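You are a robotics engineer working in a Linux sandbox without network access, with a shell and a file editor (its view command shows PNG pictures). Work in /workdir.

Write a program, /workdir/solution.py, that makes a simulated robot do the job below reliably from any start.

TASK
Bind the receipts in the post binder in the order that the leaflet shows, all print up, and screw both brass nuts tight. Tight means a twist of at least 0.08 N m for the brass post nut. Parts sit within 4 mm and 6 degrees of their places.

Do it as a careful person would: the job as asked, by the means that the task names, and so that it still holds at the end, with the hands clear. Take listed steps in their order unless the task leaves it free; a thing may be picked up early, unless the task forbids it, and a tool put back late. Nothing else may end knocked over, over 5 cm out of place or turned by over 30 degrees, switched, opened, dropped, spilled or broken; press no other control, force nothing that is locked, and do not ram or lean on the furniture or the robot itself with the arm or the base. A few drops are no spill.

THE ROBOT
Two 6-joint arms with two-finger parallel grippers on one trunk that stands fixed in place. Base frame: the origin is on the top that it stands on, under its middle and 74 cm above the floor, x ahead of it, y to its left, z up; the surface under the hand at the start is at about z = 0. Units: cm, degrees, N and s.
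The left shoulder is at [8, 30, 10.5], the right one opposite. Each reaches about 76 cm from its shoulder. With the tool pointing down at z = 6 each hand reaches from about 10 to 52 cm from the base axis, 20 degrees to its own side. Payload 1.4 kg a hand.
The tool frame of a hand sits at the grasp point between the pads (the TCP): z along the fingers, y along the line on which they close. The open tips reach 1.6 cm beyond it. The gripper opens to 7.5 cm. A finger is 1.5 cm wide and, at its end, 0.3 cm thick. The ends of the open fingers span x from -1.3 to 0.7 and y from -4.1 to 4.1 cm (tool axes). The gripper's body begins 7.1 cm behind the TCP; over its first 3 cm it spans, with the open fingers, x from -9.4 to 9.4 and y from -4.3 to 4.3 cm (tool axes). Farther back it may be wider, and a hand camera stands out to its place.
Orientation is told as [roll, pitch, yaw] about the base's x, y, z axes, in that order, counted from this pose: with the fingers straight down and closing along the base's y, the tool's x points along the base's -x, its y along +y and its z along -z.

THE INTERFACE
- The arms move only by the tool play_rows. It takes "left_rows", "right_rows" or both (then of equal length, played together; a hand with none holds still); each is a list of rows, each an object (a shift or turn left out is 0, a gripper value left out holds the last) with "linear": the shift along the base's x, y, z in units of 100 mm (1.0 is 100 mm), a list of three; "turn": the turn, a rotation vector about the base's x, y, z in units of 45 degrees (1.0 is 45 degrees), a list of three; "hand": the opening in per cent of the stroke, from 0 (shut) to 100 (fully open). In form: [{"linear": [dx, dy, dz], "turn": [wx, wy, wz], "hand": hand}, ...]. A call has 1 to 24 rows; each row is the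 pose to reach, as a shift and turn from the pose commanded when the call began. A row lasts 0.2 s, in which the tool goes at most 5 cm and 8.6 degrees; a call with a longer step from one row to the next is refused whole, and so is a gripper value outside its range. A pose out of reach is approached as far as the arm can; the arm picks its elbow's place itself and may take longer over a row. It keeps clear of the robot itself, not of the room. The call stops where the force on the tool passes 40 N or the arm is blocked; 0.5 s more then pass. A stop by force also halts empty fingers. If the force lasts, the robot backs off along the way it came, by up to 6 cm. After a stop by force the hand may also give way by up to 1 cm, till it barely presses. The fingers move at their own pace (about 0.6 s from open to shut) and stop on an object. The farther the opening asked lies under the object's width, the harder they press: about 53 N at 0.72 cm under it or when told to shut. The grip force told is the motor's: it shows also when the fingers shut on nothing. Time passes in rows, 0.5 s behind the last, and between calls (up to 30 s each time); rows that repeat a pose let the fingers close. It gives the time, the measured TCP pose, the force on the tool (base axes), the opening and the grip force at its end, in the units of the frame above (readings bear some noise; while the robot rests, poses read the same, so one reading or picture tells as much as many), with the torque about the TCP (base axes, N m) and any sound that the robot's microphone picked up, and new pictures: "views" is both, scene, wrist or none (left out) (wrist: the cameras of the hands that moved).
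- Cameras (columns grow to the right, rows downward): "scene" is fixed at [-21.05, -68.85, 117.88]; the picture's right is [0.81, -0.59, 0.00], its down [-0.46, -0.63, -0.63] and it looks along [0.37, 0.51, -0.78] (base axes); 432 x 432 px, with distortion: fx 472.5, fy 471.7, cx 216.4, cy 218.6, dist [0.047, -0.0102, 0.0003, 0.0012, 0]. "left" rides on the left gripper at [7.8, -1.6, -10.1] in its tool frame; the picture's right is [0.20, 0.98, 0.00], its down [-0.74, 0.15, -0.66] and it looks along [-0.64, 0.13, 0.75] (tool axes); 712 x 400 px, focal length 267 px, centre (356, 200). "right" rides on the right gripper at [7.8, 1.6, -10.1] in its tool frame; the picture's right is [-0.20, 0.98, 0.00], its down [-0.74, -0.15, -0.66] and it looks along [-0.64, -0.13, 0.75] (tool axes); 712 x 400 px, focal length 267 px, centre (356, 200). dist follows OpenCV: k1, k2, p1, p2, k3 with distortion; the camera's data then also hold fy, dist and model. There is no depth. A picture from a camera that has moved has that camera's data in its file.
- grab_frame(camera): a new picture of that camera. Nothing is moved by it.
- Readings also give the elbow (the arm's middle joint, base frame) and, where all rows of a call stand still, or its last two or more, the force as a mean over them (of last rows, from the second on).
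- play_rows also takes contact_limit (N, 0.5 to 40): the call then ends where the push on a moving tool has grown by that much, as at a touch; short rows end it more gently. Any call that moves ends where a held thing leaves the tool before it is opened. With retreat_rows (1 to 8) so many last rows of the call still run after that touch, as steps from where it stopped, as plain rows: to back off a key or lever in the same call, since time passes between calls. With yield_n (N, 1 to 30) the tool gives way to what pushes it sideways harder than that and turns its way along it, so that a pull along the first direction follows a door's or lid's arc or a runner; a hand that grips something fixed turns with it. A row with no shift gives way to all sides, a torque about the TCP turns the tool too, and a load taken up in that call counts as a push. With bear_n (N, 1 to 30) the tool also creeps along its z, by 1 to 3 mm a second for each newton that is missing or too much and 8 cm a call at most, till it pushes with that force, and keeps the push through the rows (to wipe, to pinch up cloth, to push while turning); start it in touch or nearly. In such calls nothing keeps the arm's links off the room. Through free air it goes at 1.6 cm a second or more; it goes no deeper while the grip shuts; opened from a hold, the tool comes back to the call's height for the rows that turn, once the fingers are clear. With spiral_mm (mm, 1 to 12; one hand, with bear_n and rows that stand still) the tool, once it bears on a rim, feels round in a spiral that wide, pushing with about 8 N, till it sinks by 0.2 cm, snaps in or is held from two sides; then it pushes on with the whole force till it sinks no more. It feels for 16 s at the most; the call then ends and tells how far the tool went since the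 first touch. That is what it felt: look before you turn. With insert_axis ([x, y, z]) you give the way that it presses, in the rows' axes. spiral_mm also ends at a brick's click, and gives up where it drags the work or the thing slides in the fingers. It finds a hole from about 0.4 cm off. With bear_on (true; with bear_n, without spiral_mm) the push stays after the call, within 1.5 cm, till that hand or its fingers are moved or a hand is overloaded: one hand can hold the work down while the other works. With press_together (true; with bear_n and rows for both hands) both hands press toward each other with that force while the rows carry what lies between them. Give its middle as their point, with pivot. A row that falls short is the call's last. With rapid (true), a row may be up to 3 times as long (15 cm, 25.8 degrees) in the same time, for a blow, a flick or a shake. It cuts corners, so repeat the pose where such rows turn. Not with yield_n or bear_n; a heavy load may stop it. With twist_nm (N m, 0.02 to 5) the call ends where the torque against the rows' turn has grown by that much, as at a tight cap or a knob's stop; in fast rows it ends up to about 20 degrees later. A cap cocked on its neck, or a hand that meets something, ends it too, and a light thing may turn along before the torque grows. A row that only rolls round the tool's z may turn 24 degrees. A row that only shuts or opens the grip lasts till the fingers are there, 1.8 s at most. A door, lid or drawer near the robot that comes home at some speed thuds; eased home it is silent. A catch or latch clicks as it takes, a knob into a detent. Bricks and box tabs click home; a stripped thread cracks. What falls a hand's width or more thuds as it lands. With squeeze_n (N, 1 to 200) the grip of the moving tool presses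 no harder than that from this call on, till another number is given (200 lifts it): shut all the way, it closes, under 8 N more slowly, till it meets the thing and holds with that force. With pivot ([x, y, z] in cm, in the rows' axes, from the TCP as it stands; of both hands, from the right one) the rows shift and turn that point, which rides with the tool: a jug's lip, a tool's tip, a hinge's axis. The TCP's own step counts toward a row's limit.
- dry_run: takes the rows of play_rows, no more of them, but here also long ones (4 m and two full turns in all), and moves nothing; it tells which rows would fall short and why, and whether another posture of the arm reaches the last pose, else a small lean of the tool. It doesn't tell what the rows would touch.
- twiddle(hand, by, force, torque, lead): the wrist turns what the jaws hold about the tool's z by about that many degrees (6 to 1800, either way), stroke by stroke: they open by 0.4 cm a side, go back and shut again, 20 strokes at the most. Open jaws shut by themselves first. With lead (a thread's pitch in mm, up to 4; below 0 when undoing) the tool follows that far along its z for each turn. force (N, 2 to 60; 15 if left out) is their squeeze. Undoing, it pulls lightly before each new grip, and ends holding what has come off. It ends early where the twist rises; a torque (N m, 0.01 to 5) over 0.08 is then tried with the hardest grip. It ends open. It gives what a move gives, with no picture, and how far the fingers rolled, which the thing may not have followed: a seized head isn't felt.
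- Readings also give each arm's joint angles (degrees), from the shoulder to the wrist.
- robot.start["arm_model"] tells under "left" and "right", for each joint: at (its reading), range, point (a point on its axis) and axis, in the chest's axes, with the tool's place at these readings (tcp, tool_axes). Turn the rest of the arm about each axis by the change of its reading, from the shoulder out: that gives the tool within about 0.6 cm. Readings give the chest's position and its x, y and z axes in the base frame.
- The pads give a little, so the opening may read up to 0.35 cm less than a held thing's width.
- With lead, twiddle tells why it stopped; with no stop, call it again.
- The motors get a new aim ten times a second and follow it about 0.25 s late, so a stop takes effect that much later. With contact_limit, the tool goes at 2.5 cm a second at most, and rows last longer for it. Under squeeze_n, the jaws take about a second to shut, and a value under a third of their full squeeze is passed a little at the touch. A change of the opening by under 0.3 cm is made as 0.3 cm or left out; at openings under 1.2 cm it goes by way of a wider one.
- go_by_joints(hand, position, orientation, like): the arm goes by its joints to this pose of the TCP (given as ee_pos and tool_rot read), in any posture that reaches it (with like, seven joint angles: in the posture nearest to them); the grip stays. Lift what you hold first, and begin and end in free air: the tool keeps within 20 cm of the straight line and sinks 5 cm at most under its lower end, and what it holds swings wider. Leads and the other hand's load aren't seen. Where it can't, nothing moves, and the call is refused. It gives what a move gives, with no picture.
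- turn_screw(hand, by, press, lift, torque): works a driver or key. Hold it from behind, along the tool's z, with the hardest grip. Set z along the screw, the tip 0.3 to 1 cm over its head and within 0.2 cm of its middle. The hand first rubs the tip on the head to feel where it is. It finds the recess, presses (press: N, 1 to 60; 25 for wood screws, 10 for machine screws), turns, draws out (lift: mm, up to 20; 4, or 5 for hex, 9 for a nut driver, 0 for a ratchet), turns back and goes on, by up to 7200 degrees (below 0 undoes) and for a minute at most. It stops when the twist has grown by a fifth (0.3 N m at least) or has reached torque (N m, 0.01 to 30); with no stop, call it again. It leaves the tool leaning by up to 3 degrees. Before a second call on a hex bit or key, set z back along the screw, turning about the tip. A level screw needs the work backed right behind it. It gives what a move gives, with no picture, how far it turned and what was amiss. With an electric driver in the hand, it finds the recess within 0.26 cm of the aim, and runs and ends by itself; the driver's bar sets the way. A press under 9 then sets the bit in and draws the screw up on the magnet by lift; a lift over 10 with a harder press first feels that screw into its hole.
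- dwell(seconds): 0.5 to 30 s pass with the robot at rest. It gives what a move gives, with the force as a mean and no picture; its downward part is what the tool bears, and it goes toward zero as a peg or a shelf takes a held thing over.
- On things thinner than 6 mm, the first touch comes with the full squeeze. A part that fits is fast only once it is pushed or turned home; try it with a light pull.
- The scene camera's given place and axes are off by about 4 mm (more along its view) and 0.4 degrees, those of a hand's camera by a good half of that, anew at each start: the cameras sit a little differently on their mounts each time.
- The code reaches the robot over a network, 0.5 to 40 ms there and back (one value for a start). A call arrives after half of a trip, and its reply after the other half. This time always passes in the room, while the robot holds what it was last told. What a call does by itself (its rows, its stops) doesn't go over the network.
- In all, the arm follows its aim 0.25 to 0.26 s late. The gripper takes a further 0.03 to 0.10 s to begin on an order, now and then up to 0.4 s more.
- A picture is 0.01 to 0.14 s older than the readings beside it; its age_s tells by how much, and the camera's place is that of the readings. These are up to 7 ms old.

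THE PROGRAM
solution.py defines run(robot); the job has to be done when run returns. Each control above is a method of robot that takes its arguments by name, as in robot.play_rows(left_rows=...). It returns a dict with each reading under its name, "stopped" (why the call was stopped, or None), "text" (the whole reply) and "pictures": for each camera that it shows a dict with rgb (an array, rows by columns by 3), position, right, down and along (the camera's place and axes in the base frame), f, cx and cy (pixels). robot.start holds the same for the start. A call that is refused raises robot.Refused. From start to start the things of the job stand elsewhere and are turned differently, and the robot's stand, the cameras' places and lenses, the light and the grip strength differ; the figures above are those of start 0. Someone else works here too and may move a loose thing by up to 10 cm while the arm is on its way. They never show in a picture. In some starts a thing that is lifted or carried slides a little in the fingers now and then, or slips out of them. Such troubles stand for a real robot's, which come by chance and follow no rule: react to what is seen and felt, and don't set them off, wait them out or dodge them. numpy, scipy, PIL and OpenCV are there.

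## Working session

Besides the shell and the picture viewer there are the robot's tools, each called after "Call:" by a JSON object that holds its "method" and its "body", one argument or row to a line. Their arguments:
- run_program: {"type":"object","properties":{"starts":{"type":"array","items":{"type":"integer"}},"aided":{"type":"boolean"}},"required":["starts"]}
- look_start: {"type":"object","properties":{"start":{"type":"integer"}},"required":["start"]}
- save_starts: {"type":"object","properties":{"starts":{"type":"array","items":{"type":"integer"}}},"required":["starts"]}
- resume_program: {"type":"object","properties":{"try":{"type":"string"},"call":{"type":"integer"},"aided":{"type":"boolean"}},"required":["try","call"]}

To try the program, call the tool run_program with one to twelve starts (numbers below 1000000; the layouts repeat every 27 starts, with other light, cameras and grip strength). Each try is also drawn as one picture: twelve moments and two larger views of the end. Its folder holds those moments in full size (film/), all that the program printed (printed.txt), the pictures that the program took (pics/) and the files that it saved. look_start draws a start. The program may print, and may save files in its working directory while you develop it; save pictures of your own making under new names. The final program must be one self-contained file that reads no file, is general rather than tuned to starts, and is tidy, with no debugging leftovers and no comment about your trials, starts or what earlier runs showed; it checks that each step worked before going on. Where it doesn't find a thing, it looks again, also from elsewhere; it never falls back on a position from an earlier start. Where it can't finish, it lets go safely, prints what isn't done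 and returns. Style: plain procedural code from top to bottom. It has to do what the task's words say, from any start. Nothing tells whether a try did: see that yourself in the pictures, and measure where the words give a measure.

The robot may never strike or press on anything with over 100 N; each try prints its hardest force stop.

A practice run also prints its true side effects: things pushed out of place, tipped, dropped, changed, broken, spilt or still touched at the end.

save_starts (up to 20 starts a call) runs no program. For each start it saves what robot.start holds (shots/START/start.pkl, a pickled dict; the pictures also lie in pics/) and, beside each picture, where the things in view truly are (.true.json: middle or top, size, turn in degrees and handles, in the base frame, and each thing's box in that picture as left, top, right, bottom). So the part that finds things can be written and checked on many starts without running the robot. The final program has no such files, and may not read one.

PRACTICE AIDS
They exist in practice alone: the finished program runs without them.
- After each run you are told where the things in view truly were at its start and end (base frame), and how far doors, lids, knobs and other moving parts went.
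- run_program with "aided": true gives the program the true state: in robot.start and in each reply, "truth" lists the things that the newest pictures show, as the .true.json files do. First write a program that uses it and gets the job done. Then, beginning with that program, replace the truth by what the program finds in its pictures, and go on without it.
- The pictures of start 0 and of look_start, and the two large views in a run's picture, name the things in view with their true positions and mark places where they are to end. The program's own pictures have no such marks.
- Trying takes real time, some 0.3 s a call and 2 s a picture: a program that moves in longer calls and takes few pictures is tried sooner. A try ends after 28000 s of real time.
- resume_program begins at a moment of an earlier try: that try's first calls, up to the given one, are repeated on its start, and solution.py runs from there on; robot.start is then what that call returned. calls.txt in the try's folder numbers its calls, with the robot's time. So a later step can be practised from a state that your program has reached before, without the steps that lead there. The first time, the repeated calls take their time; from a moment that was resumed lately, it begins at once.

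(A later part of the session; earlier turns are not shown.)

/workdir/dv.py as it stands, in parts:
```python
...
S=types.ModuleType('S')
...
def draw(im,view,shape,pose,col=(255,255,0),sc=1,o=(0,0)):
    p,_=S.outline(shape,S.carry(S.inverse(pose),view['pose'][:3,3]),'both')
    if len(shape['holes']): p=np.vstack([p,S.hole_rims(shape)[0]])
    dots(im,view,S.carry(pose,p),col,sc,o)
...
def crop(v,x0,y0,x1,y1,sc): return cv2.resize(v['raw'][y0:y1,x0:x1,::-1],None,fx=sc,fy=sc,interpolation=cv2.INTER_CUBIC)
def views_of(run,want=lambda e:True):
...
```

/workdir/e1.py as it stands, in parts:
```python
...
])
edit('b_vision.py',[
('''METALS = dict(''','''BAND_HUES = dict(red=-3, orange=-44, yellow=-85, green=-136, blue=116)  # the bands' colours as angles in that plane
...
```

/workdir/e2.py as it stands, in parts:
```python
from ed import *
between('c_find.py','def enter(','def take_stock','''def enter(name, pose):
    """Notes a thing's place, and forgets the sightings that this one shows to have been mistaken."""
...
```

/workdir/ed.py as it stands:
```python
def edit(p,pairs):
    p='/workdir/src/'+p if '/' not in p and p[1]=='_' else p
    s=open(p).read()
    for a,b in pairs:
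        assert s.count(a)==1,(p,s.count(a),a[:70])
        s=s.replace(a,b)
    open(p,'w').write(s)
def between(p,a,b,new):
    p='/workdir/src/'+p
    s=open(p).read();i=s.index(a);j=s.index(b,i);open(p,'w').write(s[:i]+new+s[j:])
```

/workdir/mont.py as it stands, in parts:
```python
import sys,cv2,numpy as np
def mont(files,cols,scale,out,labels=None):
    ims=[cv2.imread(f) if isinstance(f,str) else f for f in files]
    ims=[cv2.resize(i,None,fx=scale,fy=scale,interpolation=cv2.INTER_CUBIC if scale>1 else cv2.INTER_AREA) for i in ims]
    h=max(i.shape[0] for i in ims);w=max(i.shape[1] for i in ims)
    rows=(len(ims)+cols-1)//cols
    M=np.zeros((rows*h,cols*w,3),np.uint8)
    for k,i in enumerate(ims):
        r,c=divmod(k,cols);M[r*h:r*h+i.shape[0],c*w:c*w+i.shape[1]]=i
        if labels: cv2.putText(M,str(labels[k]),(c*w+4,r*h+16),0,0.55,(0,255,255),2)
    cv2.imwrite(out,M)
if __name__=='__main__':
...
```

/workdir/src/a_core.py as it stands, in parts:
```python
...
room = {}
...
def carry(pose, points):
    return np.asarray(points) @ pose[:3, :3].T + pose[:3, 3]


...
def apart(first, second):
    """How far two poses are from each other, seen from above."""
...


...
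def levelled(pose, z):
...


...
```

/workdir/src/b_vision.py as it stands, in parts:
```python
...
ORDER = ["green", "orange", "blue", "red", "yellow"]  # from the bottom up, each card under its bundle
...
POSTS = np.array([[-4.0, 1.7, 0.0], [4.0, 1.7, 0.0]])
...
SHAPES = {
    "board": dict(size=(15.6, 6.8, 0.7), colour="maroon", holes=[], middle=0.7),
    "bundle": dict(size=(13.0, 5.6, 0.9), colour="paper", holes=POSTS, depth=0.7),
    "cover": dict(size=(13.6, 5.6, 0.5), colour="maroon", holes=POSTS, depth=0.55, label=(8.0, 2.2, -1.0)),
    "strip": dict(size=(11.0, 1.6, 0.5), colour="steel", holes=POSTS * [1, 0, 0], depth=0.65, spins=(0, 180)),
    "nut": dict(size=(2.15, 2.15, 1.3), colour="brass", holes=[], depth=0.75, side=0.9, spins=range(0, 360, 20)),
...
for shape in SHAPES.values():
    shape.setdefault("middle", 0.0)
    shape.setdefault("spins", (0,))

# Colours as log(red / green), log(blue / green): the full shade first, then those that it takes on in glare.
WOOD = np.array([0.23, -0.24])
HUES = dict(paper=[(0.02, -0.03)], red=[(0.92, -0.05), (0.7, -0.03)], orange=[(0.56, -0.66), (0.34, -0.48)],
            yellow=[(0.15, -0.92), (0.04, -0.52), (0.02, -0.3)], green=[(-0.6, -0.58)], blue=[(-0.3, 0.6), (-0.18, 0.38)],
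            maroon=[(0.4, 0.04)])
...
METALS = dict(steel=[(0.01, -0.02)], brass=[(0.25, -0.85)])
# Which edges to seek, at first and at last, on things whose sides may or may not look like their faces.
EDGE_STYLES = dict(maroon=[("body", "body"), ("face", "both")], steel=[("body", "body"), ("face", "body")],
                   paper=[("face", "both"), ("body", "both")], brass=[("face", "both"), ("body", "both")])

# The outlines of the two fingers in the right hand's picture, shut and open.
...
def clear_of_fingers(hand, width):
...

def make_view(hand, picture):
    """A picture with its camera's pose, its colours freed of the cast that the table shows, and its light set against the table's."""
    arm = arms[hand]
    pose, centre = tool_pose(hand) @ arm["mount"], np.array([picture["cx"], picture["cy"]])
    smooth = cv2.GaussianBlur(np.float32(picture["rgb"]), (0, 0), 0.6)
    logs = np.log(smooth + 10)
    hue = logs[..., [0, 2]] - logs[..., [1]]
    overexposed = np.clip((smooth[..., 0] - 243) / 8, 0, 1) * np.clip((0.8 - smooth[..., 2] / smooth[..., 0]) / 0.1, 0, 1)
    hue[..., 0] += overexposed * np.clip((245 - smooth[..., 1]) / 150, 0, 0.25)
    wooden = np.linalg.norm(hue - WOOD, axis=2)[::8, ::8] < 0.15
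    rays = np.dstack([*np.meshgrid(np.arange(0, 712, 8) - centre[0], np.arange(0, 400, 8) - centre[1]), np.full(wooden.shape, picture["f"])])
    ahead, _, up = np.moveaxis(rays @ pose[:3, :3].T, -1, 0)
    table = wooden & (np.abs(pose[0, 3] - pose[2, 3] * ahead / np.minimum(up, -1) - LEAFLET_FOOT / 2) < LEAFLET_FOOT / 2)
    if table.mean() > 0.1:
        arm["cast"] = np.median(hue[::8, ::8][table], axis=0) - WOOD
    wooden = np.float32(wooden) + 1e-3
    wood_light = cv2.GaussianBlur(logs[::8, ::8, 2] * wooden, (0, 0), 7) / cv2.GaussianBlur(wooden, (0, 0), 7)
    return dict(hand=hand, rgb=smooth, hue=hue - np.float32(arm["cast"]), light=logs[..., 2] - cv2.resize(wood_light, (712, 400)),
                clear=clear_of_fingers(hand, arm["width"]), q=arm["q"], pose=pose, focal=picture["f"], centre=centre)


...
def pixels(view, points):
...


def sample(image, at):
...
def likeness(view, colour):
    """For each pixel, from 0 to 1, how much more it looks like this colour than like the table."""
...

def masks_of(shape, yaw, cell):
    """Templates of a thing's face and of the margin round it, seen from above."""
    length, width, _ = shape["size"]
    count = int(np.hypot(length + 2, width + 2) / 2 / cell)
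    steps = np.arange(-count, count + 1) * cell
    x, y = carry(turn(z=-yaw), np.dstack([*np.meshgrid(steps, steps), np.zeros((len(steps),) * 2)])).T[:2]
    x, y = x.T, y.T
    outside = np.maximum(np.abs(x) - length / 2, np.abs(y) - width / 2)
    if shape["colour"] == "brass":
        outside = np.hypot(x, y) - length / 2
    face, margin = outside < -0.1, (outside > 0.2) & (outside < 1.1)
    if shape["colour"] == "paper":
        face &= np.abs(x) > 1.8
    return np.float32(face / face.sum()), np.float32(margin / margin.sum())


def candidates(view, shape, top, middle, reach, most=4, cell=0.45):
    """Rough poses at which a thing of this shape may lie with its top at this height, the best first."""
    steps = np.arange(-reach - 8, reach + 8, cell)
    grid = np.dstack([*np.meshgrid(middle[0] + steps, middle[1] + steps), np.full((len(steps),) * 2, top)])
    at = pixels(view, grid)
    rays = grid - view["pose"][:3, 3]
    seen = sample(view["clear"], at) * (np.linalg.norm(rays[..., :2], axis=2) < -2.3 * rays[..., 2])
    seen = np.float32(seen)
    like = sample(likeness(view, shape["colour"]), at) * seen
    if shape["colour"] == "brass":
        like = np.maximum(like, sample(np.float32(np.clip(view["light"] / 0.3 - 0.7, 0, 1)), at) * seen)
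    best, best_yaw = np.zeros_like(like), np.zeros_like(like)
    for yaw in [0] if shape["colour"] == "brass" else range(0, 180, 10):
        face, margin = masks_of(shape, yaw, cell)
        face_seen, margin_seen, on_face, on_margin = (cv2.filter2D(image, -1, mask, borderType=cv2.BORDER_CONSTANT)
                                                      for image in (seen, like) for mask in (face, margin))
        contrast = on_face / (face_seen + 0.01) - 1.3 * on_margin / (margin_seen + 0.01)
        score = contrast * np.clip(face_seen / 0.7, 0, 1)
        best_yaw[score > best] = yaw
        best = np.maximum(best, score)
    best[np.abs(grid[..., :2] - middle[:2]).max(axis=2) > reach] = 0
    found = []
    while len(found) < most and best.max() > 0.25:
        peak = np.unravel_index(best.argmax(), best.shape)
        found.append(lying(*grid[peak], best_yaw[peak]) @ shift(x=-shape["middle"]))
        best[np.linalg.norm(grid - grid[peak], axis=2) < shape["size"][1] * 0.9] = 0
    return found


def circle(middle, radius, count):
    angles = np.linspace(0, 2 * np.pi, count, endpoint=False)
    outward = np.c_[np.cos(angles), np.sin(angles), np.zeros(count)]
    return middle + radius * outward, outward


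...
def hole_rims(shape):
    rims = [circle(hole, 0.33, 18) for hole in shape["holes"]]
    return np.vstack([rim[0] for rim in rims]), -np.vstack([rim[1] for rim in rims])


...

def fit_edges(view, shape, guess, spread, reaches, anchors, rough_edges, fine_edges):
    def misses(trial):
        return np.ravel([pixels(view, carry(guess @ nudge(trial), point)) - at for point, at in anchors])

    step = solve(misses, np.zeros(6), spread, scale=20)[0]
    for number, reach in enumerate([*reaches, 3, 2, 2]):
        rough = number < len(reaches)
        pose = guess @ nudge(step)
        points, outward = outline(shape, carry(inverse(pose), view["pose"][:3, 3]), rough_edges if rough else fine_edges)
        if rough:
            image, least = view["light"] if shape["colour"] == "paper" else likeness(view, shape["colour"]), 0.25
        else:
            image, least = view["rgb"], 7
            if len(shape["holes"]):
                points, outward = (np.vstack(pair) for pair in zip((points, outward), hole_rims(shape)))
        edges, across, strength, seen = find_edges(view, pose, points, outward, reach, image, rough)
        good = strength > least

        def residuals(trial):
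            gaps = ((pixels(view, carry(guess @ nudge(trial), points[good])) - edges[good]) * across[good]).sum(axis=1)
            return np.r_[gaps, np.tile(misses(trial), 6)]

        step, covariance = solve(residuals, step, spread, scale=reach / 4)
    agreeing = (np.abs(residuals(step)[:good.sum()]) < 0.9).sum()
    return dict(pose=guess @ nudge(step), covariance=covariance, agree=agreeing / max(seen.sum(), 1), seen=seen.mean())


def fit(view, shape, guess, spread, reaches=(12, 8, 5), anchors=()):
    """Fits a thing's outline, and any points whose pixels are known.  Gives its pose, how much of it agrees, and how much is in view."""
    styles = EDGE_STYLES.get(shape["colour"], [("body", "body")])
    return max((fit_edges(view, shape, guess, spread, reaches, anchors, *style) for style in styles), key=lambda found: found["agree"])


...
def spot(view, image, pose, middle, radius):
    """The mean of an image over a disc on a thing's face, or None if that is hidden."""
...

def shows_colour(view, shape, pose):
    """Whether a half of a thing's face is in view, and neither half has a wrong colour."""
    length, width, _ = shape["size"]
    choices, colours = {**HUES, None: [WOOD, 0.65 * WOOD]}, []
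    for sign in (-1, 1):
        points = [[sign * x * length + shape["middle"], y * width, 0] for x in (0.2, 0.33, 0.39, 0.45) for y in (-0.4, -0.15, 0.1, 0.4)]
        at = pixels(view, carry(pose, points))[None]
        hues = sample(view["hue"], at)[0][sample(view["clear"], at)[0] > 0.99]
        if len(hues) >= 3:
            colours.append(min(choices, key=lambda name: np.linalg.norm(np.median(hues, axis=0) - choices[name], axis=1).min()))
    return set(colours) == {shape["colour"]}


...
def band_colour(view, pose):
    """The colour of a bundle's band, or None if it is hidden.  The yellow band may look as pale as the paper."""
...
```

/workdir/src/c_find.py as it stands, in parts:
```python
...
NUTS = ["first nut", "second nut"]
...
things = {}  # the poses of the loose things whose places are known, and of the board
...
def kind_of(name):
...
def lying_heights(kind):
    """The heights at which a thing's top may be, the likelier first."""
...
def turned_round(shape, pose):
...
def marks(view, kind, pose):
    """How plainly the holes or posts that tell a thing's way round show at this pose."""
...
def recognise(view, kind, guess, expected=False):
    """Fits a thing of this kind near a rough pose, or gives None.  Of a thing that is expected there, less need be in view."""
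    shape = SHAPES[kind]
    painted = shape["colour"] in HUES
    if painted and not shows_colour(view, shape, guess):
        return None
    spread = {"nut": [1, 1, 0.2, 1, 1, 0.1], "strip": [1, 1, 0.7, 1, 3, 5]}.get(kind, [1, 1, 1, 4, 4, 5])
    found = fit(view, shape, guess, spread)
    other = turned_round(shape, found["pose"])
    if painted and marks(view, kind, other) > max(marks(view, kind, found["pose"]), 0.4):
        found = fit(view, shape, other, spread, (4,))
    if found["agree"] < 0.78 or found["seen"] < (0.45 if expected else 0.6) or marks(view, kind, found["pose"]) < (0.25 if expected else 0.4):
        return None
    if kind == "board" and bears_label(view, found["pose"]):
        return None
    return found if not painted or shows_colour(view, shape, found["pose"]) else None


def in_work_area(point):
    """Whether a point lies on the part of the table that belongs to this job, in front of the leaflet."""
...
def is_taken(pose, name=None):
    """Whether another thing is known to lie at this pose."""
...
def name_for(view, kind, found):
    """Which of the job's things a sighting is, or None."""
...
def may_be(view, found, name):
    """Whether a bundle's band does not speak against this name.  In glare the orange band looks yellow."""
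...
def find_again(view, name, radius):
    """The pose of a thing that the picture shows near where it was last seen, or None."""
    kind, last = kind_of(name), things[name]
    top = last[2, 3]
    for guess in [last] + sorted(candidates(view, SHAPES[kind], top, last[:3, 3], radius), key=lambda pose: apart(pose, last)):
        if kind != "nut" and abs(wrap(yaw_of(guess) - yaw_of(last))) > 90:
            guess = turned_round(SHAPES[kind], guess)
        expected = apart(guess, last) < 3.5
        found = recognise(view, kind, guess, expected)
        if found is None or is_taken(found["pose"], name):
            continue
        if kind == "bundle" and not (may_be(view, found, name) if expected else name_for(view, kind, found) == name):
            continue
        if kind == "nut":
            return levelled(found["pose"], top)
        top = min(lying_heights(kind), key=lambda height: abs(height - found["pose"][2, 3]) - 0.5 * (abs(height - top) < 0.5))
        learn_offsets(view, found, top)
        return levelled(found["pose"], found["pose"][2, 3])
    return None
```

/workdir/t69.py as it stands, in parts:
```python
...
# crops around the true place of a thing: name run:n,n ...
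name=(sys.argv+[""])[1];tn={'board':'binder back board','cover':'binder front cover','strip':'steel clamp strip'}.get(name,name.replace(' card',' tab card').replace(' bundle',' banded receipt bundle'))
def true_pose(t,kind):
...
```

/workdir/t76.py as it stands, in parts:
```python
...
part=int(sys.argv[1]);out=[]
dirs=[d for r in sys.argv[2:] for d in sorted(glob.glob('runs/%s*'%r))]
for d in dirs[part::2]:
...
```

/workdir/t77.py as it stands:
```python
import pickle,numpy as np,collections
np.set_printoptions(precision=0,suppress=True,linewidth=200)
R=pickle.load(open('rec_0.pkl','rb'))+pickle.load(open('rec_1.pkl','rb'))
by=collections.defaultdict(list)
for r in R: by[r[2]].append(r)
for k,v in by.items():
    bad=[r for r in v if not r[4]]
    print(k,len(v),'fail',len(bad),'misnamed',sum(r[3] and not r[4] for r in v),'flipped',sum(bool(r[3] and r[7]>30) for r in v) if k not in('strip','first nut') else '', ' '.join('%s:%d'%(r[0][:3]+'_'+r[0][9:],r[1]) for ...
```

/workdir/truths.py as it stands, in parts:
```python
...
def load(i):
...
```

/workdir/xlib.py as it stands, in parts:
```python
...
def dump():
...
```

View /workdir/v/a.png

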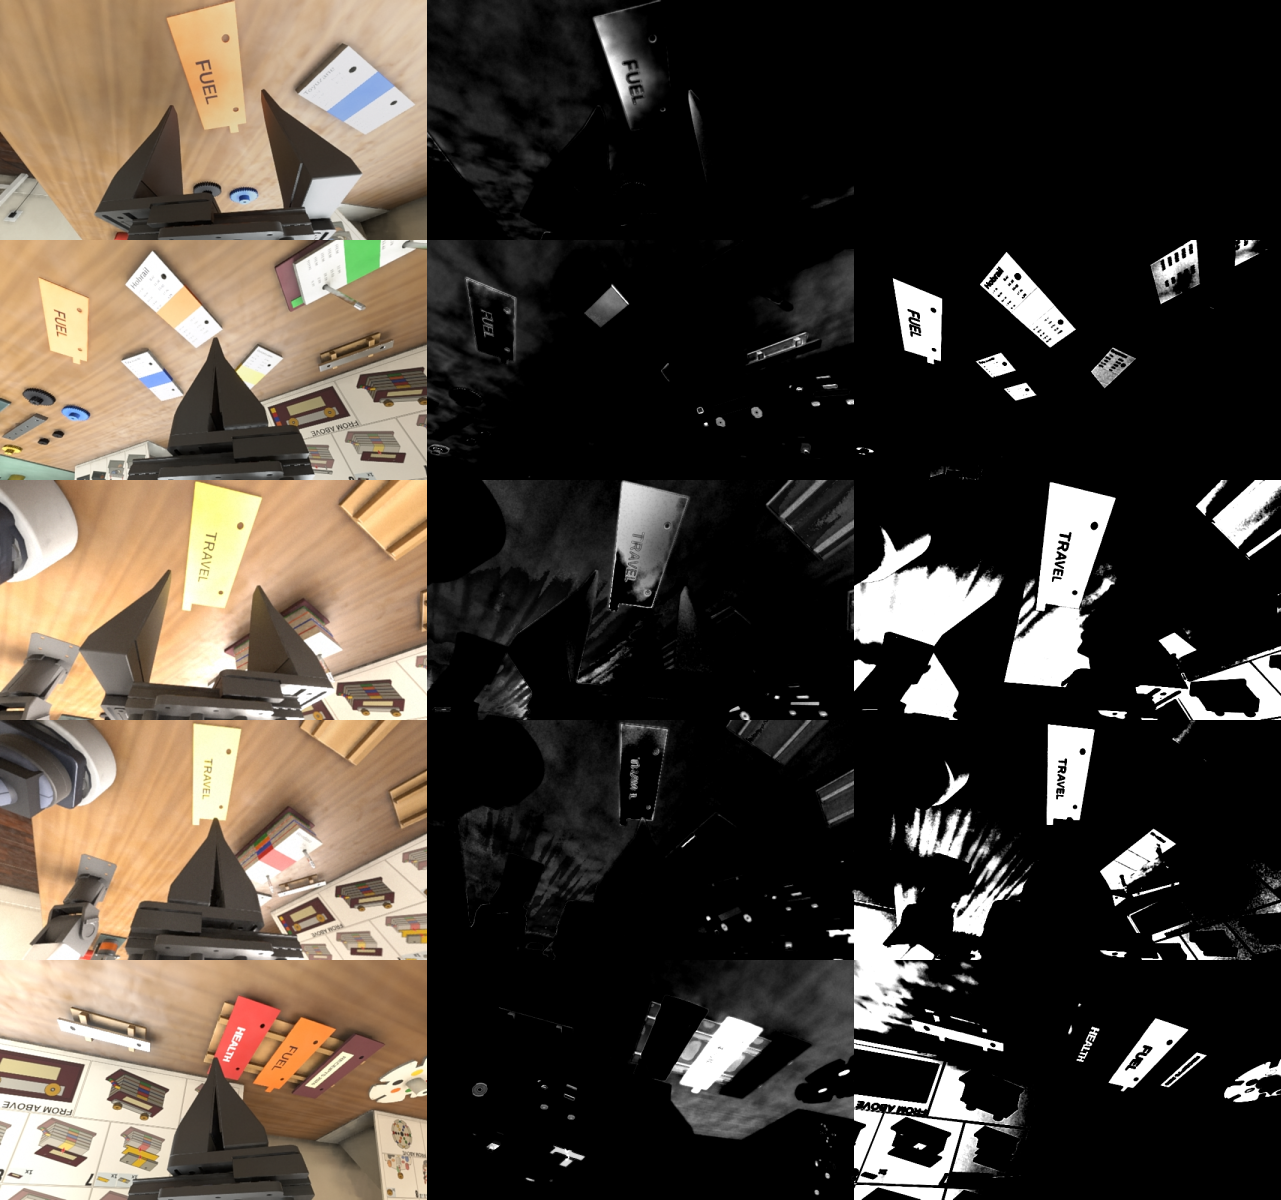

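```bash
cd /workdir && cp -r src src_033 && cat ed.py && cat > p1.py <<'EOF'
from ed import *
edit('b_vision.py',[
('''"strip": dict(size=(11.0, 1.6, 0.5), colour="steel", holes=POSTS * [1, 0, 0], depth=0.65, spins=(0, 180)),''',
 '''"strip": dict(size=(11.0, 1.6, 0.5), colour="steel", holes=POSTS * [1, 0, 0], bore=0.28, depth=0.65, spins=(0, 180)),'''),
('''    shape.setdefault("middle", 0.0)
''','''    shape.setdefault("middle", 0.0)
    shape.setdefault("bore", 0.33)
'''),
('''# Which edges to seek, at first and at last, on things whose sides may or may not look like their faces.
EDGE_STYLES = dict(maroon=[("body", "body"), ("face", "both")], steel=[("body", "body"), ("face", "body")],
                   paper=[("face", "both"), ("body", "both")], brass=[("face", "both"), ("body", "both")])
''','''BLEACHING = ("orange", "yellow")  # in strong light these cards take on the table's hue, and show only by their glow
# Which cue and which edges to seek at first, and which edges at last: a thing's sides may or may not look like its face.
EDGE_STYLES = dict(maroon=[("hue", "body", "body"), ("hue", "face", "both")], paper=[("light", "face", "both"), ("light", "body", "both")],
                   steel=[("hue", "body", "body"), ("hue", "face", "body"), ("hue", "face", "face"), ("glow", "face", "face")],
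                   brass=[("hue", "face", "both"), ("hue", "body", "both")],
                   **dict.fromkeys(BLEACHING, [("hue", "body", "body"), ("glow", "body", "body")]))
'''),
('''def make_view(hand, picture):
    """A picture with its camera's pose, its colours freed of the cast that the table shows, and its light set against the table's."""
''','''def above_surroundings(image, weights, blur):
    """An image less its weighted local mean."""
    weights = np.float32(weights) + 1e-3
    mean = cv2.GaussianBlur(image[::8, ::8] * weights, (0, 0), blur) / cv2.GaussianBlur(weights, (0, 0), blur)
    return image - cv2.resize(mean, (712, 400))


def make_view(hand, picture):
    """A picture with its camera's pose, its colours freed of the cast that the table shows, and two measures of brightness.

    Its light is its blue set against the table's, its glow is its red and green set against all that is near."""
'''),
('''    wooden = np.float32(wooden) + 1e-3
    wood_light = cv2.GaussianBlur(logs[::8, ::8, 2] * wooden, (0, 0), 7) / cv2.GaussianBlur(wooden, (0, 0), 7)
    return dict(hand=hand, rgb=smooth, hue=hue - np.float32(arm["cast"]), light=logs[..., 2] - cv2.resize(wood_light, (712, 400)),
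                clear=clear_of_fingers(hand, arm["width"]), q=arm["q"], pose=pose, focal=picture["f"], centre=centre)
''','''    clear = clear_of_fingers(hand, arm["width"])
    return dict(hand=hand, q=arm["q"], pose=pose, focal=picture["f"], centre=centre, clear=clear, rgb=smooth,
                hue=hue - np.float32(arm["cast"]), light=above_surroundings(logs[..., 2], wooden, 7),
                glow=6 * above_surroundings(logs[..., 0] + logs[..., 1], clear[::8, ::8], 3.5))
'''),
('''def masks_of(shape, yaw, cell):''','''def cues_for(view, colour):
    """Images in which things of this colour stand out, from 0 to 1: by their hue, and by their brightness if that may hide the hue."""
    by_hue, glow = likeness(view, colour), np.clip(2 * view["glow"], 0, 1)
    if colour == "brass":
        return [np.maximum(by_hue, np.clip(view["light"] / 0.3 - 0.7, 0, 1))]
    if colour == "steel":
        return [by_hue, by_hue * glow]
    return [by_hue, glow * is_warm(view["hue"])] if colour in BLEACHING else [by_hue]


def is_warm(hue):
    return (hue[..., 1] < -0.12) & (np.abs(hue[..., 0] - 0.2) < 0.3)


def masks_of(shape, yaw, cell):'''),
('''def candidates(view, shape, top, middle, reach, most=4, cell=0.45):
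    """Rough poses at which a thing of this shape may lie with its top at this height, the best first."""
''','''def matches(view, shape, cue, top, middle, reach, most, cell=0.45):
    """The poses at which a shape with its top at this height best covers a bright part of the cue, the best first."""
'''),
('''    like = sample(likeness(view, shape["colour"]), at) * seen
    if shape["colour"] == "brass":
        like = np.maximum(like, sample(np.float32(np.clip(view["light"] / 0.3 - 0.7, 0, 1)), at) * seen)
''','''    like = sample(np.float32(cue), at) * seen
'''),
('''def circle(middle, radius, count):''','''def candidates(view, shape, top, middle, reach, most=4):
    """Rough poses at which a thing of this shape may lie with its top at this height."""
    return [pose for cue in cues_for(view, shape["colour"]) for pose in matches(view, shape, cue, top, middle, reach, most)]


def circle(middle, radius, count):'''),
('''circle(hole, 0.33, 18)''','''circle(hole, shape["bore"], 18)'''),
('''def fit_edges(view, shape, guess, spread, reaches, anchors, rough_edges, fine_edges):''','''def fit_edges(view, shape, guess, spread, reaches, anchors, cue, rough_edges, fine_edges):'''),
('''image, least = view["light"] if shape["colour"] == "paper" else likeness(view, shape["colour"]), 0.25''','''image, least = likeness(view, shape["colour"]) if cue == "hue" else view[cue], 0.25'''),
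('''[("body", "body")])
    return max(''','''[("hue", "body", "body")])
    return max('''),
('''def shows_colour(view, shape, pose):
    """Whether a half of a thing's face is in view, and neither half has a wrong colour."""
    length, width, _ = shape["size"]
    choices, colours = {**HUES, None: [WOOD, 0.65 * WOOD]}, []
    for sign in (-1, 1):
        points = [[sign * x * length + shape["middle"], y * width, 0] for x in (0.2, 0.33, 0.39, 0.45) for y in (-0.4, -0.15, 0.1, 0.4)]
        at = pixels(view, carry(pose, points))[None]
        hues = sample(view["hue"], at)[0][sample(view["clear"], at)[0] > 0.99]
        if len(hues) >= 3:
            colours.append(min(choices, key=lambda name: np.linalg.norm(np.median(hues, axis=0) - choices[name], axis=1).min()))
    return set(colours) == {shape["colour"]}
''','''def face_hues(view, shape, pose):
    """The hues of those halves of a thing's face that are in view."""
    length, width, _ = shape["size"]
    halves = []
    for sign in (-1, 1):
        points = [[sign * x * length + shape["middle"], y * width, 0] for x in (0.2, 0.33, 0.39, 0.45) for y in (-0.4, -0.15, 0.1, 0.4)]
        at = pixels(view, carry(pose, points))[None]
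        halves.append(sample(view["hue"], at)[0][sample(view["clear"], at)[0] > 0.99])
    return [np.median(hues, axis=0) for hues in halves if len(hues) >= 3]


def shows_colour(view, shape, pose):
    """Whether a half of a thing's face is in view, and neither half has a wrong colour."""
    choices = {**HUES, None: [WOOD, 0.65 * WOOD]}
    colours = {min(choices, key=lambda name: np.linalg.norm(hue - choices[name], axis=1).min()) for hue in face_hues(view, shape, pose)}
    return colours == {shape["colour"]}


def may_show_colour(view, shape, pose):
    """Whether a thing's face shows its colour, or what strong light may leave of it."""
    bleached = shape["colour"] in BLEACHING and {bool(is_warm(hue)) for hue in face_hues(view, shape, pose)} == {True}
    return bleached or shows_colour(view, shape, pose)


def tab_colour(view, pose):
    """The colour of the card that has its tab where a card at this pose shows one, or None."""
    differences = {}
    for colour in ORDER:
        face, tab = (spot(view, view["rgb"], pose, (x, SHAPES[colour + " card"]["tab"], 0), 0.25) for x in (5.9, 7.1))
        if face is not None and tab is not None:
            differences[colour] = np.linalg.norm(face - tab)
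    ranked = sorted(differences, key=differences.get)
    return ranked[0] if len(ranked) > 2 and 2.5 * differences[ranked[0]] + 5 < differences[ranked[1]] else None
'''),
])
edit('c_find.py',[
('''    if painted and not shows_colour(view, shape, guess):
        return None
''','''    if painted and not may_show_colour(view, shape, guess):
        return None
'''),
('''    return found if not painted or shows_colour(view, shape, found["pose"]) else None
''','''    if shape["colour"] in BLEACHING:
        tab = tab_colour(view, found["pose"])
        if tab or expected:
            return found if tab in (None, shape["colour"]) and may_show_colour(view, shape, found["pose"]) else None
    return found if not painted or shows_colour(view, shape, found["pose"]) else None
'''),
('''        if found is None or is_taken(found["pose"], name):
            continue
        if kind == "bundle" and not (may_be(view, found, name) if expected else name_for(view, kind, found) == name):
            continue
        if kind == "nut":
            return levelled(found["pose"], top)
''','''        if found is not None and kind == "nut":
            for other in [other for other in NUTS if other != name and other in things and apart(things[other], found["pose"]) < 2]:
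                del things[other]
            return levelled(found["pose"], top)
        if found is None or is_taken(found["pose"], name):
            continue
        if kind == "bundle" and not (may_be(view, found, name) if expected else name_for(view, kind, found) == name):
            continue
'''),
])
EOF
python p1.py && time (python t76.py 0 029 031 033 & python t76.py 1 029 031 033; wait) 2>&1 | tail -5; python t77.py | cut -c1-260
```

```text
def edit(p,pairs):
    p='/workdir/src/'+p if '/' not in p and p[1]=='_' else p
    s=open(p).read()
    for a,b in pairs:
        assert s.count(a)==1,(p,s.count(a),a[:70])
        s=s.replace(a,b)
    open(p,'w').write(s)
def between(p,a,b,new):
    p='/workdir/src/'+p
    s=open(p).read();i=s.index(a);j=s.index(b,i);open(p,'w').write(s[:i]+new+s[j:])
cover 46 fail 2 misnamed 0 flipped 0 031_86:30 033_227:351
red bundle 29 fail 5 misnamed 0 flipped 0 031_60:393 031_63:198 033_216:142 033_222:203 033_222:208
first nut 284 fail 29 misnamed 0 flipped  029_61:33 029_61:304 029_61:304 031_60:25 031_65:8 031_65:10 031_71:10 031_86:7 031_86:11
blue card 27 fail 0 misnamed 0 flipped 0 
orange bundle 40 fail 3 misnamed 0 flipped 0 033_227:42 033_239:14 031_77:12
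blue bundle 60 fail 1 misnamed 0 flipped 0 033_229:166
yellow bundle 52 fail 5 misnamed 0 flipped 0 031_56:24 031_86:52 031_86:298 033_222:7 033_222:15
strip 108 fail 15 misnamed 0 flipped  033_239:35 033_239:212 033_239:275 033_239:342 033_241:38 033_241:435 033_241:505 033_241:575 029_59:495
orange card 25 fail 2 misnamed 0 flipped 0 033_239:35 031_81:26
red card 77 fail 46 misnamed 0 flipped 0 031_56:71 031_56:76 031_56:81 031_56:86 031_56:94 031_56:99 031_56:104 031_56:109 031_56:117
green card 24 fail 0 misnamed 0 flipped 0 
green bundle 34 fail 6 misnamed 0 flipped 0 031_60:48 031_65:6 031_65:8 031_65:10 033_221:27 029_59:15
yellow card 21 fail 0 misnamed 0 flipped 0 
real	1m29.024s
user	2m44.425s
sys	0m5.196s
```

```bash
cd /workdir && cat > t79.py <<'EOF'
# crops of recognition failures with the best fit: t79.py name... 
from dv import *
from t69 import true_pose
TN=lambda n:{'board':'binder back board','cover':'binder front cover','strip':'steel clamp strip'}.get(n,n.replace(' card',' tab card').replace(' bundle',' banded receipt bundle'))
R=pickle.load(open('rec_0.pkl','rb'))+pickle.load(open('rec_1.pkl','rb'))
ims=[];per={}
for r in R:
    if r[4] or not any(k in r[2] for k in sys.argv[1:]): continue
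    per[r[0],r[2]]=per.get((r[0],r[2]),0)+1
    if per[r[0],r[2]]>2 or len(ims)>=24: continue
    for v in views_of(r[0],lambda e:e['n']==r[1]):
        name=r[2];kind=S.kind_of(name);sh=S.SHAPES[kind]
        for t in v['log']['truth']['nuts'] if kind=='nut' else [v['log']['truth'][TN(name)]]:
            tp=true_pose(t,name)
            if abs(np.linalg.norm((tp-v['pose'])[:3,3])-r[6])>.01: continue
            spread = {"nut": [1, 1, 0.2, 1, 1, 0.1], "strip": [1, 1, 0.7, 1, 3, 5]}.get(kind, [1, 1, 1, 4, 4, 5])
            fs=[(S.fit(v,sh,g,spread),g) for g in S.candidates(v,sh,S.lying_heights(kind)[0],tp[:3,3],8,2)]
            fs=[f for f in fs if S.apart(f[0]['pose'],tp)<4.5]
            u=S.pixels(v,tp[:3,3]);w,h=(80,60) if kind=='nut' else (240,180);sc=240/w
            x0=int(np.clip(u[0]-w/2,0,712-w));y0=int(np.clip(u[1]-h/2,0,400-h));im=crop(v,x0,y0,x0+w,y0+h,sc);txt='none'
            if fs:
                f,g=max(fs,key=lambda f:f[0]['agree']);draw(im,v,sh,f['pose'],sc=sc,o=(x0,y0))
                txt='a%.2f m%.1f/%.1f c%s'%(f['agree'],S.marks(v,kind,f['pose']),S.marks(v,kind,S.turned_round(sh,f['pose'])),'%d%d'%(S.shows_colour(v,sh,g),S.shows_colour(v,sh,f['pose'])) if sh['colour'] in S.HUES else '')
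            cv2.putText(im,'%s %d d%d'%(r[0][:3]+r[0][9:],r[1],r[6]),(2,12),0,.45,(255,0,0));cv2.putText(im,txt,(2,175),0,.45,(0,0,255));ims.append(im)
mont(ims,6,1,'v/a.png')
EOF
python t79.py bundle card cover
```

```text
(no output)
```

View /workdir/v/a.png

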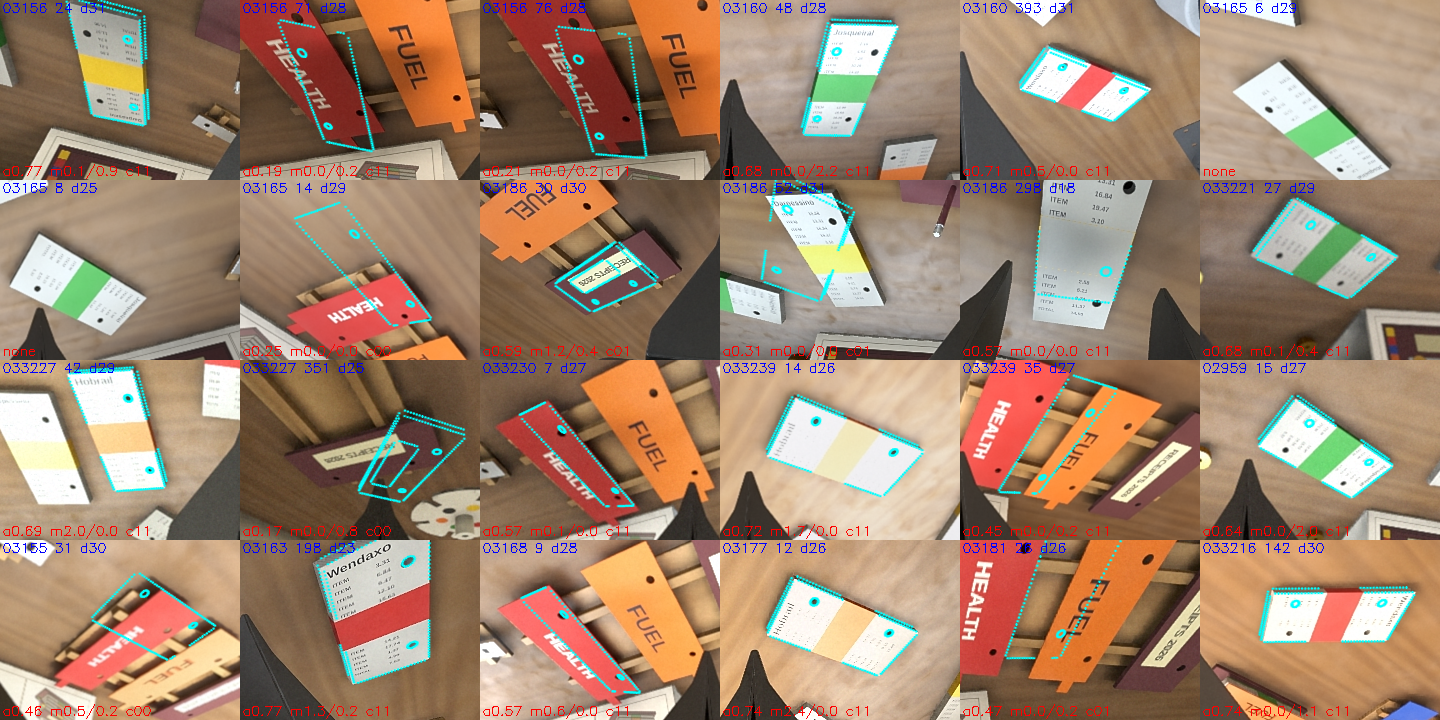

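```bash
cd /workdir && cat > t80.py <<'EOF'
from dv import *
from t69 import true_pose
ims=[]
for run,n,c in [('031_start56',71,'red'),('033_start230',7,'red'),('031_start55',31,'red'),('033_start239',35,'orange'),('031_start81',26,'orange'),('033_start227',351,'maroon')]:
    for v in views_of(run,lambda e:e['n']==n):
        name='cover' if c=='maroon' else c+' card';t=v['log']['truth']['binder front cover' if c=='maroon' else c+' tab card'];tp=true_pose(t,name)
        st=np.arange(-14,14,.1);grid=np.dstack([*np.meshgrid(tp[0,3]+st,tp[1,3]+st),np.full((280,280),tp[2,3])]);at=S.pixels(v,grid)
        a=np.uint8(S.sample(v['rgb'],at))[...,::-1].copy();b=np.uint8(np.dstack([S.sample(S.likeness(v,c),at)]*3)*255)
        for g in S.candidates(v,S.SHAPES[name],tp[2,3],tp[:3,3],8,2):
            P=(S.carry(g,[(-6.5,-2.8,0),(6.5,-2.8,0),(6.5,2.8,0),(-6.5,2.8,0)])[:,:2]-tp[:2,3]+14)*10
            cv2.polylines(b,[np.int32(P)],True,(0,0,255))
        ims+=[a,b];print(run,n,S.spot(v,v['hue'],tp,(3,1,0),.4),v['log']['offset'])
mont(ims,4,1,'v/a.png')
EOF
python t80.py
```

```text
031_start56 71 [ 0.23 -0.18] [ 0.   -2.24 -0.3   4.05 -4.26  0.01]
033_start230 7 [ 0.26 -0.34] [0. 0. 0. 0. 0. 0.]
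031_start55 31 [ 0.38 -0.02] [ 0.   -0.95 -0.74  4.    1.46 -0.35]
033_start239 35 [ 0.78 -0.74] [ 0.   -0.34  0.54 -1.65 -0.59  0.33]
031_start81 26 [ 0.66 -0.87] [ 0.   -0.19  0.67  1.39  2.07  0.22]
033_start227 351 [ 0.01 -0.15] [ 0.   -0.75  0.92  1.22 -0.05 -1.23]
```

View /workdir/v/a.png

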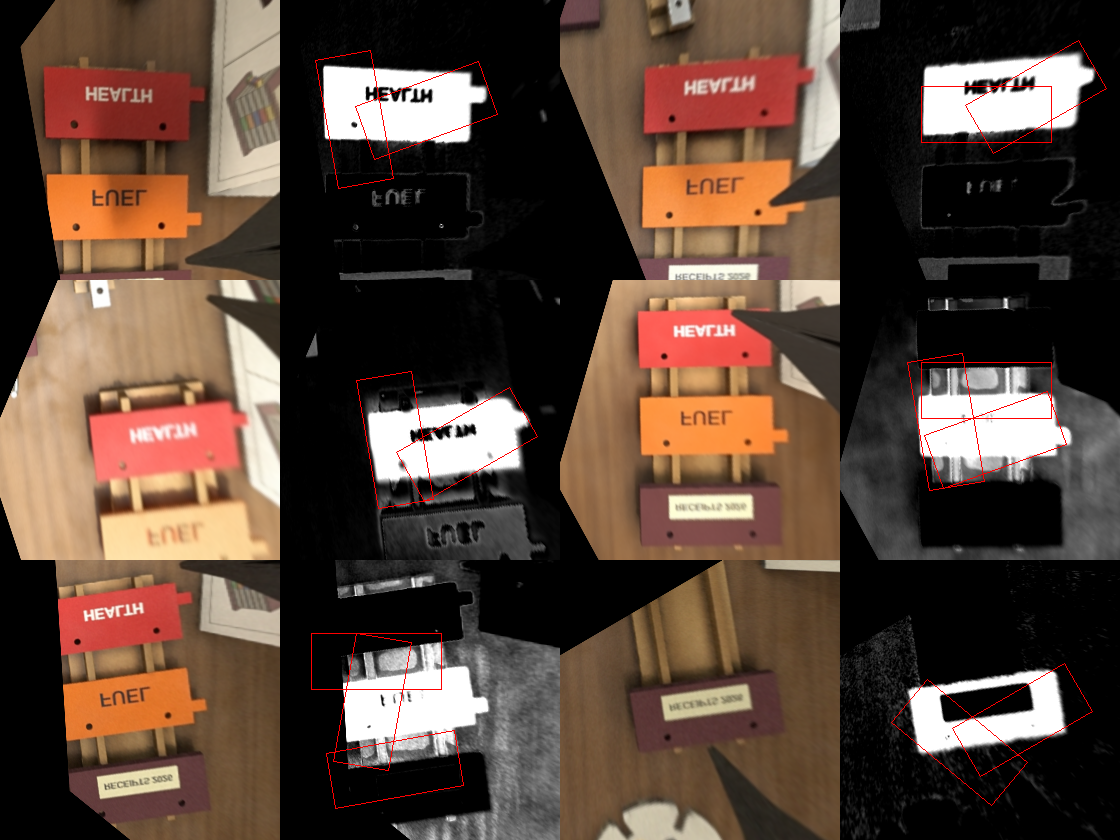

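```bash
cd /workdir && cat > p2.py <<'EOF'
from ed import *
edit('b_vision.py',[
('''    """Templates of a thing's face and of the margin round it, seen from above."""
    length, width, _ = shape["size"]
    count = int(np.hypot(length + 2, width + 2) / 2 / cell)
''','''    """Templates of a thing's face and of the margin round it, seen from above.  They allow for its looking a tenth too large."""
    length, width, _ = shape["size"]
    count = int(np.hypot(1.1 * length + 2, 1.1 * width + 2) / 2 / cell)
'''),
('''    outside = np.maximum(np.abs(x) - length / 2, np.abs(y) - width / 2)
    if shape["colour"] == "brass":
        outside = np.hypot(x, y) - length / 2
    face, margin = outside < -0.1, (outside > 0.2) & (outside < 1.1)
''','''    outside, beyond = (np.hypot(x, y) - half * length if shape["colour"] == "brass" else
                       np.maximum(np.abs(x) - half * length, np.abs(y) - half * width) for half in (0.5, 0.55))
    face, margin = outside < -0.1, (beyond > 0.2) & (beyond < 1.1)
'''),
])
edit('c_find.py',[
('''    if found["agree"] < 0.78 or found["seen"] < (0.45 if expected else 0.6) or marks(view, kind, found["pose"]) < (0.25 if expected else 0.4):
        return None
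''','''    plain = marks(view, kind, found["pose"])
    if found["seen"] < (0.45 if expected else 0.6) or plain < (0.25 if expected else 0.4):
        return None
    if found["agree"] < (0.65 if plain > 1 and kind != "board" else 0.78):
        return None
'''),
])
EOF
python p2.py && time (python t76.py 0 029 031 033 & python t76.py 1 029 031 033; wait) 2>&1 | tail -5; python t77.py | cut -c1-260
```

```text
cover 46 fail 0 misnamed 0 flipped 0 
red bundle 29 fail 4 misnamed 0 flipped 0 031_60:393 031_86:246 033_222:203 033_222:208
first nut 284 fail 22 misnamed 0 flipped  031_60:25 031_65:8 031_65:10 031_86:7 031_86:11 031_86:28 031_86:35 033_241:9 029_59:279
blue card 27 fail 0 misnamed 0 flipped 0 
orange bundle 40 fail 1 misnamed 1 flipped 0 033_239:14
blue bundle 60 fail 1 misnamed 0 flipped 0 033_229:166
yellow bundle 52 fail 4 misnamed 0 flipped 0 031_56:24 031_86:52 031_86:298 033_222:7
strip 108 fail 13 misnamed 0 flipped  033_239:35 033_239:212 033_239:275 033_239:342 033_241:38 033_241:435 033_241:505 033_241:575 029_59:495
orange card 25 fail 1 misnamed 0 flipped 0 031_81:26
red card 77 fail 2 misnamed 0 flipped 0 031_65:14 031_55:31
green card 24 fail 0 misnamed 0 flipped 0 
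green bundle 34 fail 4 misnamed 0 flipped 0 031_65:6 031_65:8 031_65:10 033_222:100
yellow card 21 fail 0 misnamed 0 flipped 0 
real	1m18.272s
user	2m30.159s
sys	0m3.393s
```

```bash
cd /workdir && python t79.py nut strip "red bundle" 
```

```text
(no output)
```

View /workdir/v/a.png

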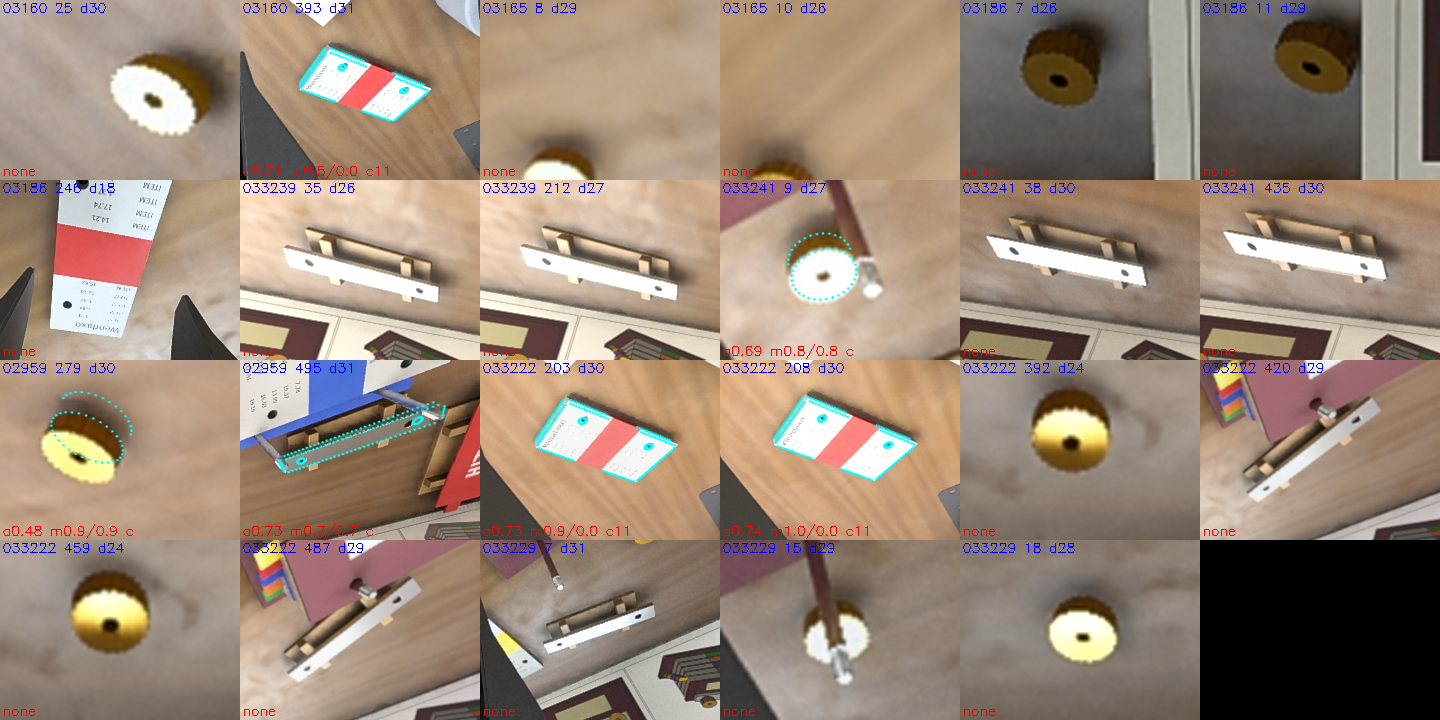

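```bash
cd /workdir && cat > p3.py <<'EOF'
from ed import *
between('b_vision.py','''    by_hue, glow = likeness''','''def is_warm''','''    by_hue, shine = likeness(view, colour), np.clip(view["glow"] - 0.8, 0, 1)
    if colour in METALS:
        return [by_hue, np.maximum(by_hue, shine) if colour == "brass" else by_hue * shine]
    return [by_hue, np.clip(2 * view["glow"], 0, 1) * is_warm(view["hue"])] if colour in BLEACHING else [by_hue]


''')
edit('b_vision.py',[('''brass=[("hue", "face", "both"), ("hue", "body", "both")],''','''brass=[("hue", "face", "both"), ("hue", "body", "both"), ("glow", "face", "both")],''')])
EOF
python p3.py && time (python t76.py 0 029 031 033 & python t76.py 1 029 031 033; wait) 2>&1 | tail -5; python t77.py | cut -c1-260 | grep -E "nut|strip"
```

```text
first nut 284 fail 9 misnamed 0 flipped  031_65:8 031_65:10 031_86:28 033_241:9 033_229:15 033_229:199 033_229:566 033_229:738 033_229:743
strip 108 fail 1 misnamed 0 flipped  029_59:495
real	1m21.220s
user	2m34.357s
sys	0m4.997s
```

```bash
cd /workdir && cat > p4.py <<'EOF'
from ed import *
edit('c_find.py',[
('''        if found is not None and kind == "nut":
            for other in [other for other in NUTS if other != name and other in things and apart(things[other], found["pose"]) < 2]:
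                del things[other]
            return levelled(found["pose"], top)
''','''        if found is not None and kind == "nut":
            return levelled(found["pose"], top)
'''),
])
EOF
python p4.py; cat > t81.py <<'EOF'
# false positives of take_stock-like recognition, and band hues
from dv import *
from t69 import true_pose
TN=lambda n:{'board':'binder back board','cover':'binder front cover','strip':'steel clamp strip'}.get(n,n.replace(' card',' tab card').replace(' bundle',' banded receipt bundle'))
part=int(sys.argv[1]);out=[];bands=[];cnt=0
dirs=[d for r in sys.argv[2:] for d in sorted(glob.glob('runs/%s*'%r))]
for d in dirs[part::2]:
    run=os.path.basename(d)
    for v in views_of(run,lambda e:e['tag'] in('look_at',) and e['holds'] is None):
        T=v['log']['truth']
        if 'binder back board' not in T: continue
        cnt+=1
        b=np.array(T['binder back board']['centre']);S.room['middle']=b[1]
        mid=v['pose'][:3,3]+22*v['pose'][:3,2]
        for kind in ['orange card','yellow card','red card','bundle','cover','strip','nut','board']:
            for g in S.candidates(v,S.SHAPES[kind],S.lying_heights(kind)[0],mid,26,2 if 'card' in kind else 5):
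                if not S.in_work_area(g[:3,3]) or np.linalg.norm(g[:2,3]-b[:2])<4: continue
                f=S.recognise(v,kind,g)
                if f is None: continue
                ts=T.get('nuts',[]) if kind=='nut' else [t for n,t in T.items() if 'bundle' in n] if kind=='bundle' else [T[TN(kind)]] if TN(kind) in T else []
                ds=[np.linalg.norm(f['pose'][:2,3]-t['centre'][:2]) for t in ts]
                if min(ds,default=99)>5: out.append((run,v['log']['n'],kind,f['pose'],f['agree'],S.marks(v,kind,f['pose']),min(ds,default=99)))
                elif kind=='bundle':
                    hs=[h for h in(S.spot(v,v['hue'],f['pose'],(0,y,0),.6) for y in(-2,-1,0,1,2)) if h is not None]
                    if hs: bands.append((run,v['log']['n'],ts[np.argmin(ds)]['name'].split()[0],np.median(hs,axis=0)-[.02,-.03],S.band_colour(v,f['pose'])))
pickle.dump((out,bands,cnt),open('fp_%d.pkl'%part,'wb'))
EOF
cat > t82.py <<'EOF'
import pickle,numpy as np,collections
np.set_printoptions(precision=2,suppress=True,linewidth=200)
A,B=(pickle.load(open('fp_%d.pkl'%i,'rb')) for i in(0,1));fp=A[0]+B[0];bands=A[1]+B[1]
print(A[2]+B[2],'views',len(fp),'fp',collections.Counter(f[2] for f in fp))
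for f in fp[:30]: print(f[0],f[1],f[2],f[3][:3,3],'ag %.2f m %.2f d %.1f'%f[4:])
print(collections.Counter((b[2],b[4]) for b in bands))
for b in [b for b in bands if b[2]!=b[4]][:14]: print(b)
y=np.array([np.linalg.norm(b[3]) for b in bands if b[2]=='yellow']);print(np.percentile(y,[5,25,50,75,95]))
EOF
time (python t81.py 0 031 033 & python t81.py 1 031 033; wait) 2>&1 | tail -5; python t82.py | cut -c1-250
```

```text
Still running in the background as job /tmp/bash_jobs.1000/9307b762152e (pid 10511).
```

```bash
cd /workdir && ls -la fp_*.pkl; ps aux | grep t81 | head -3
```

```text
agent    10843  0.0  0.0   4320  2704 ?        S    12:41   0:00 grep t81
ls: cannot access 'fp_*.pkl': No such file or directory
```

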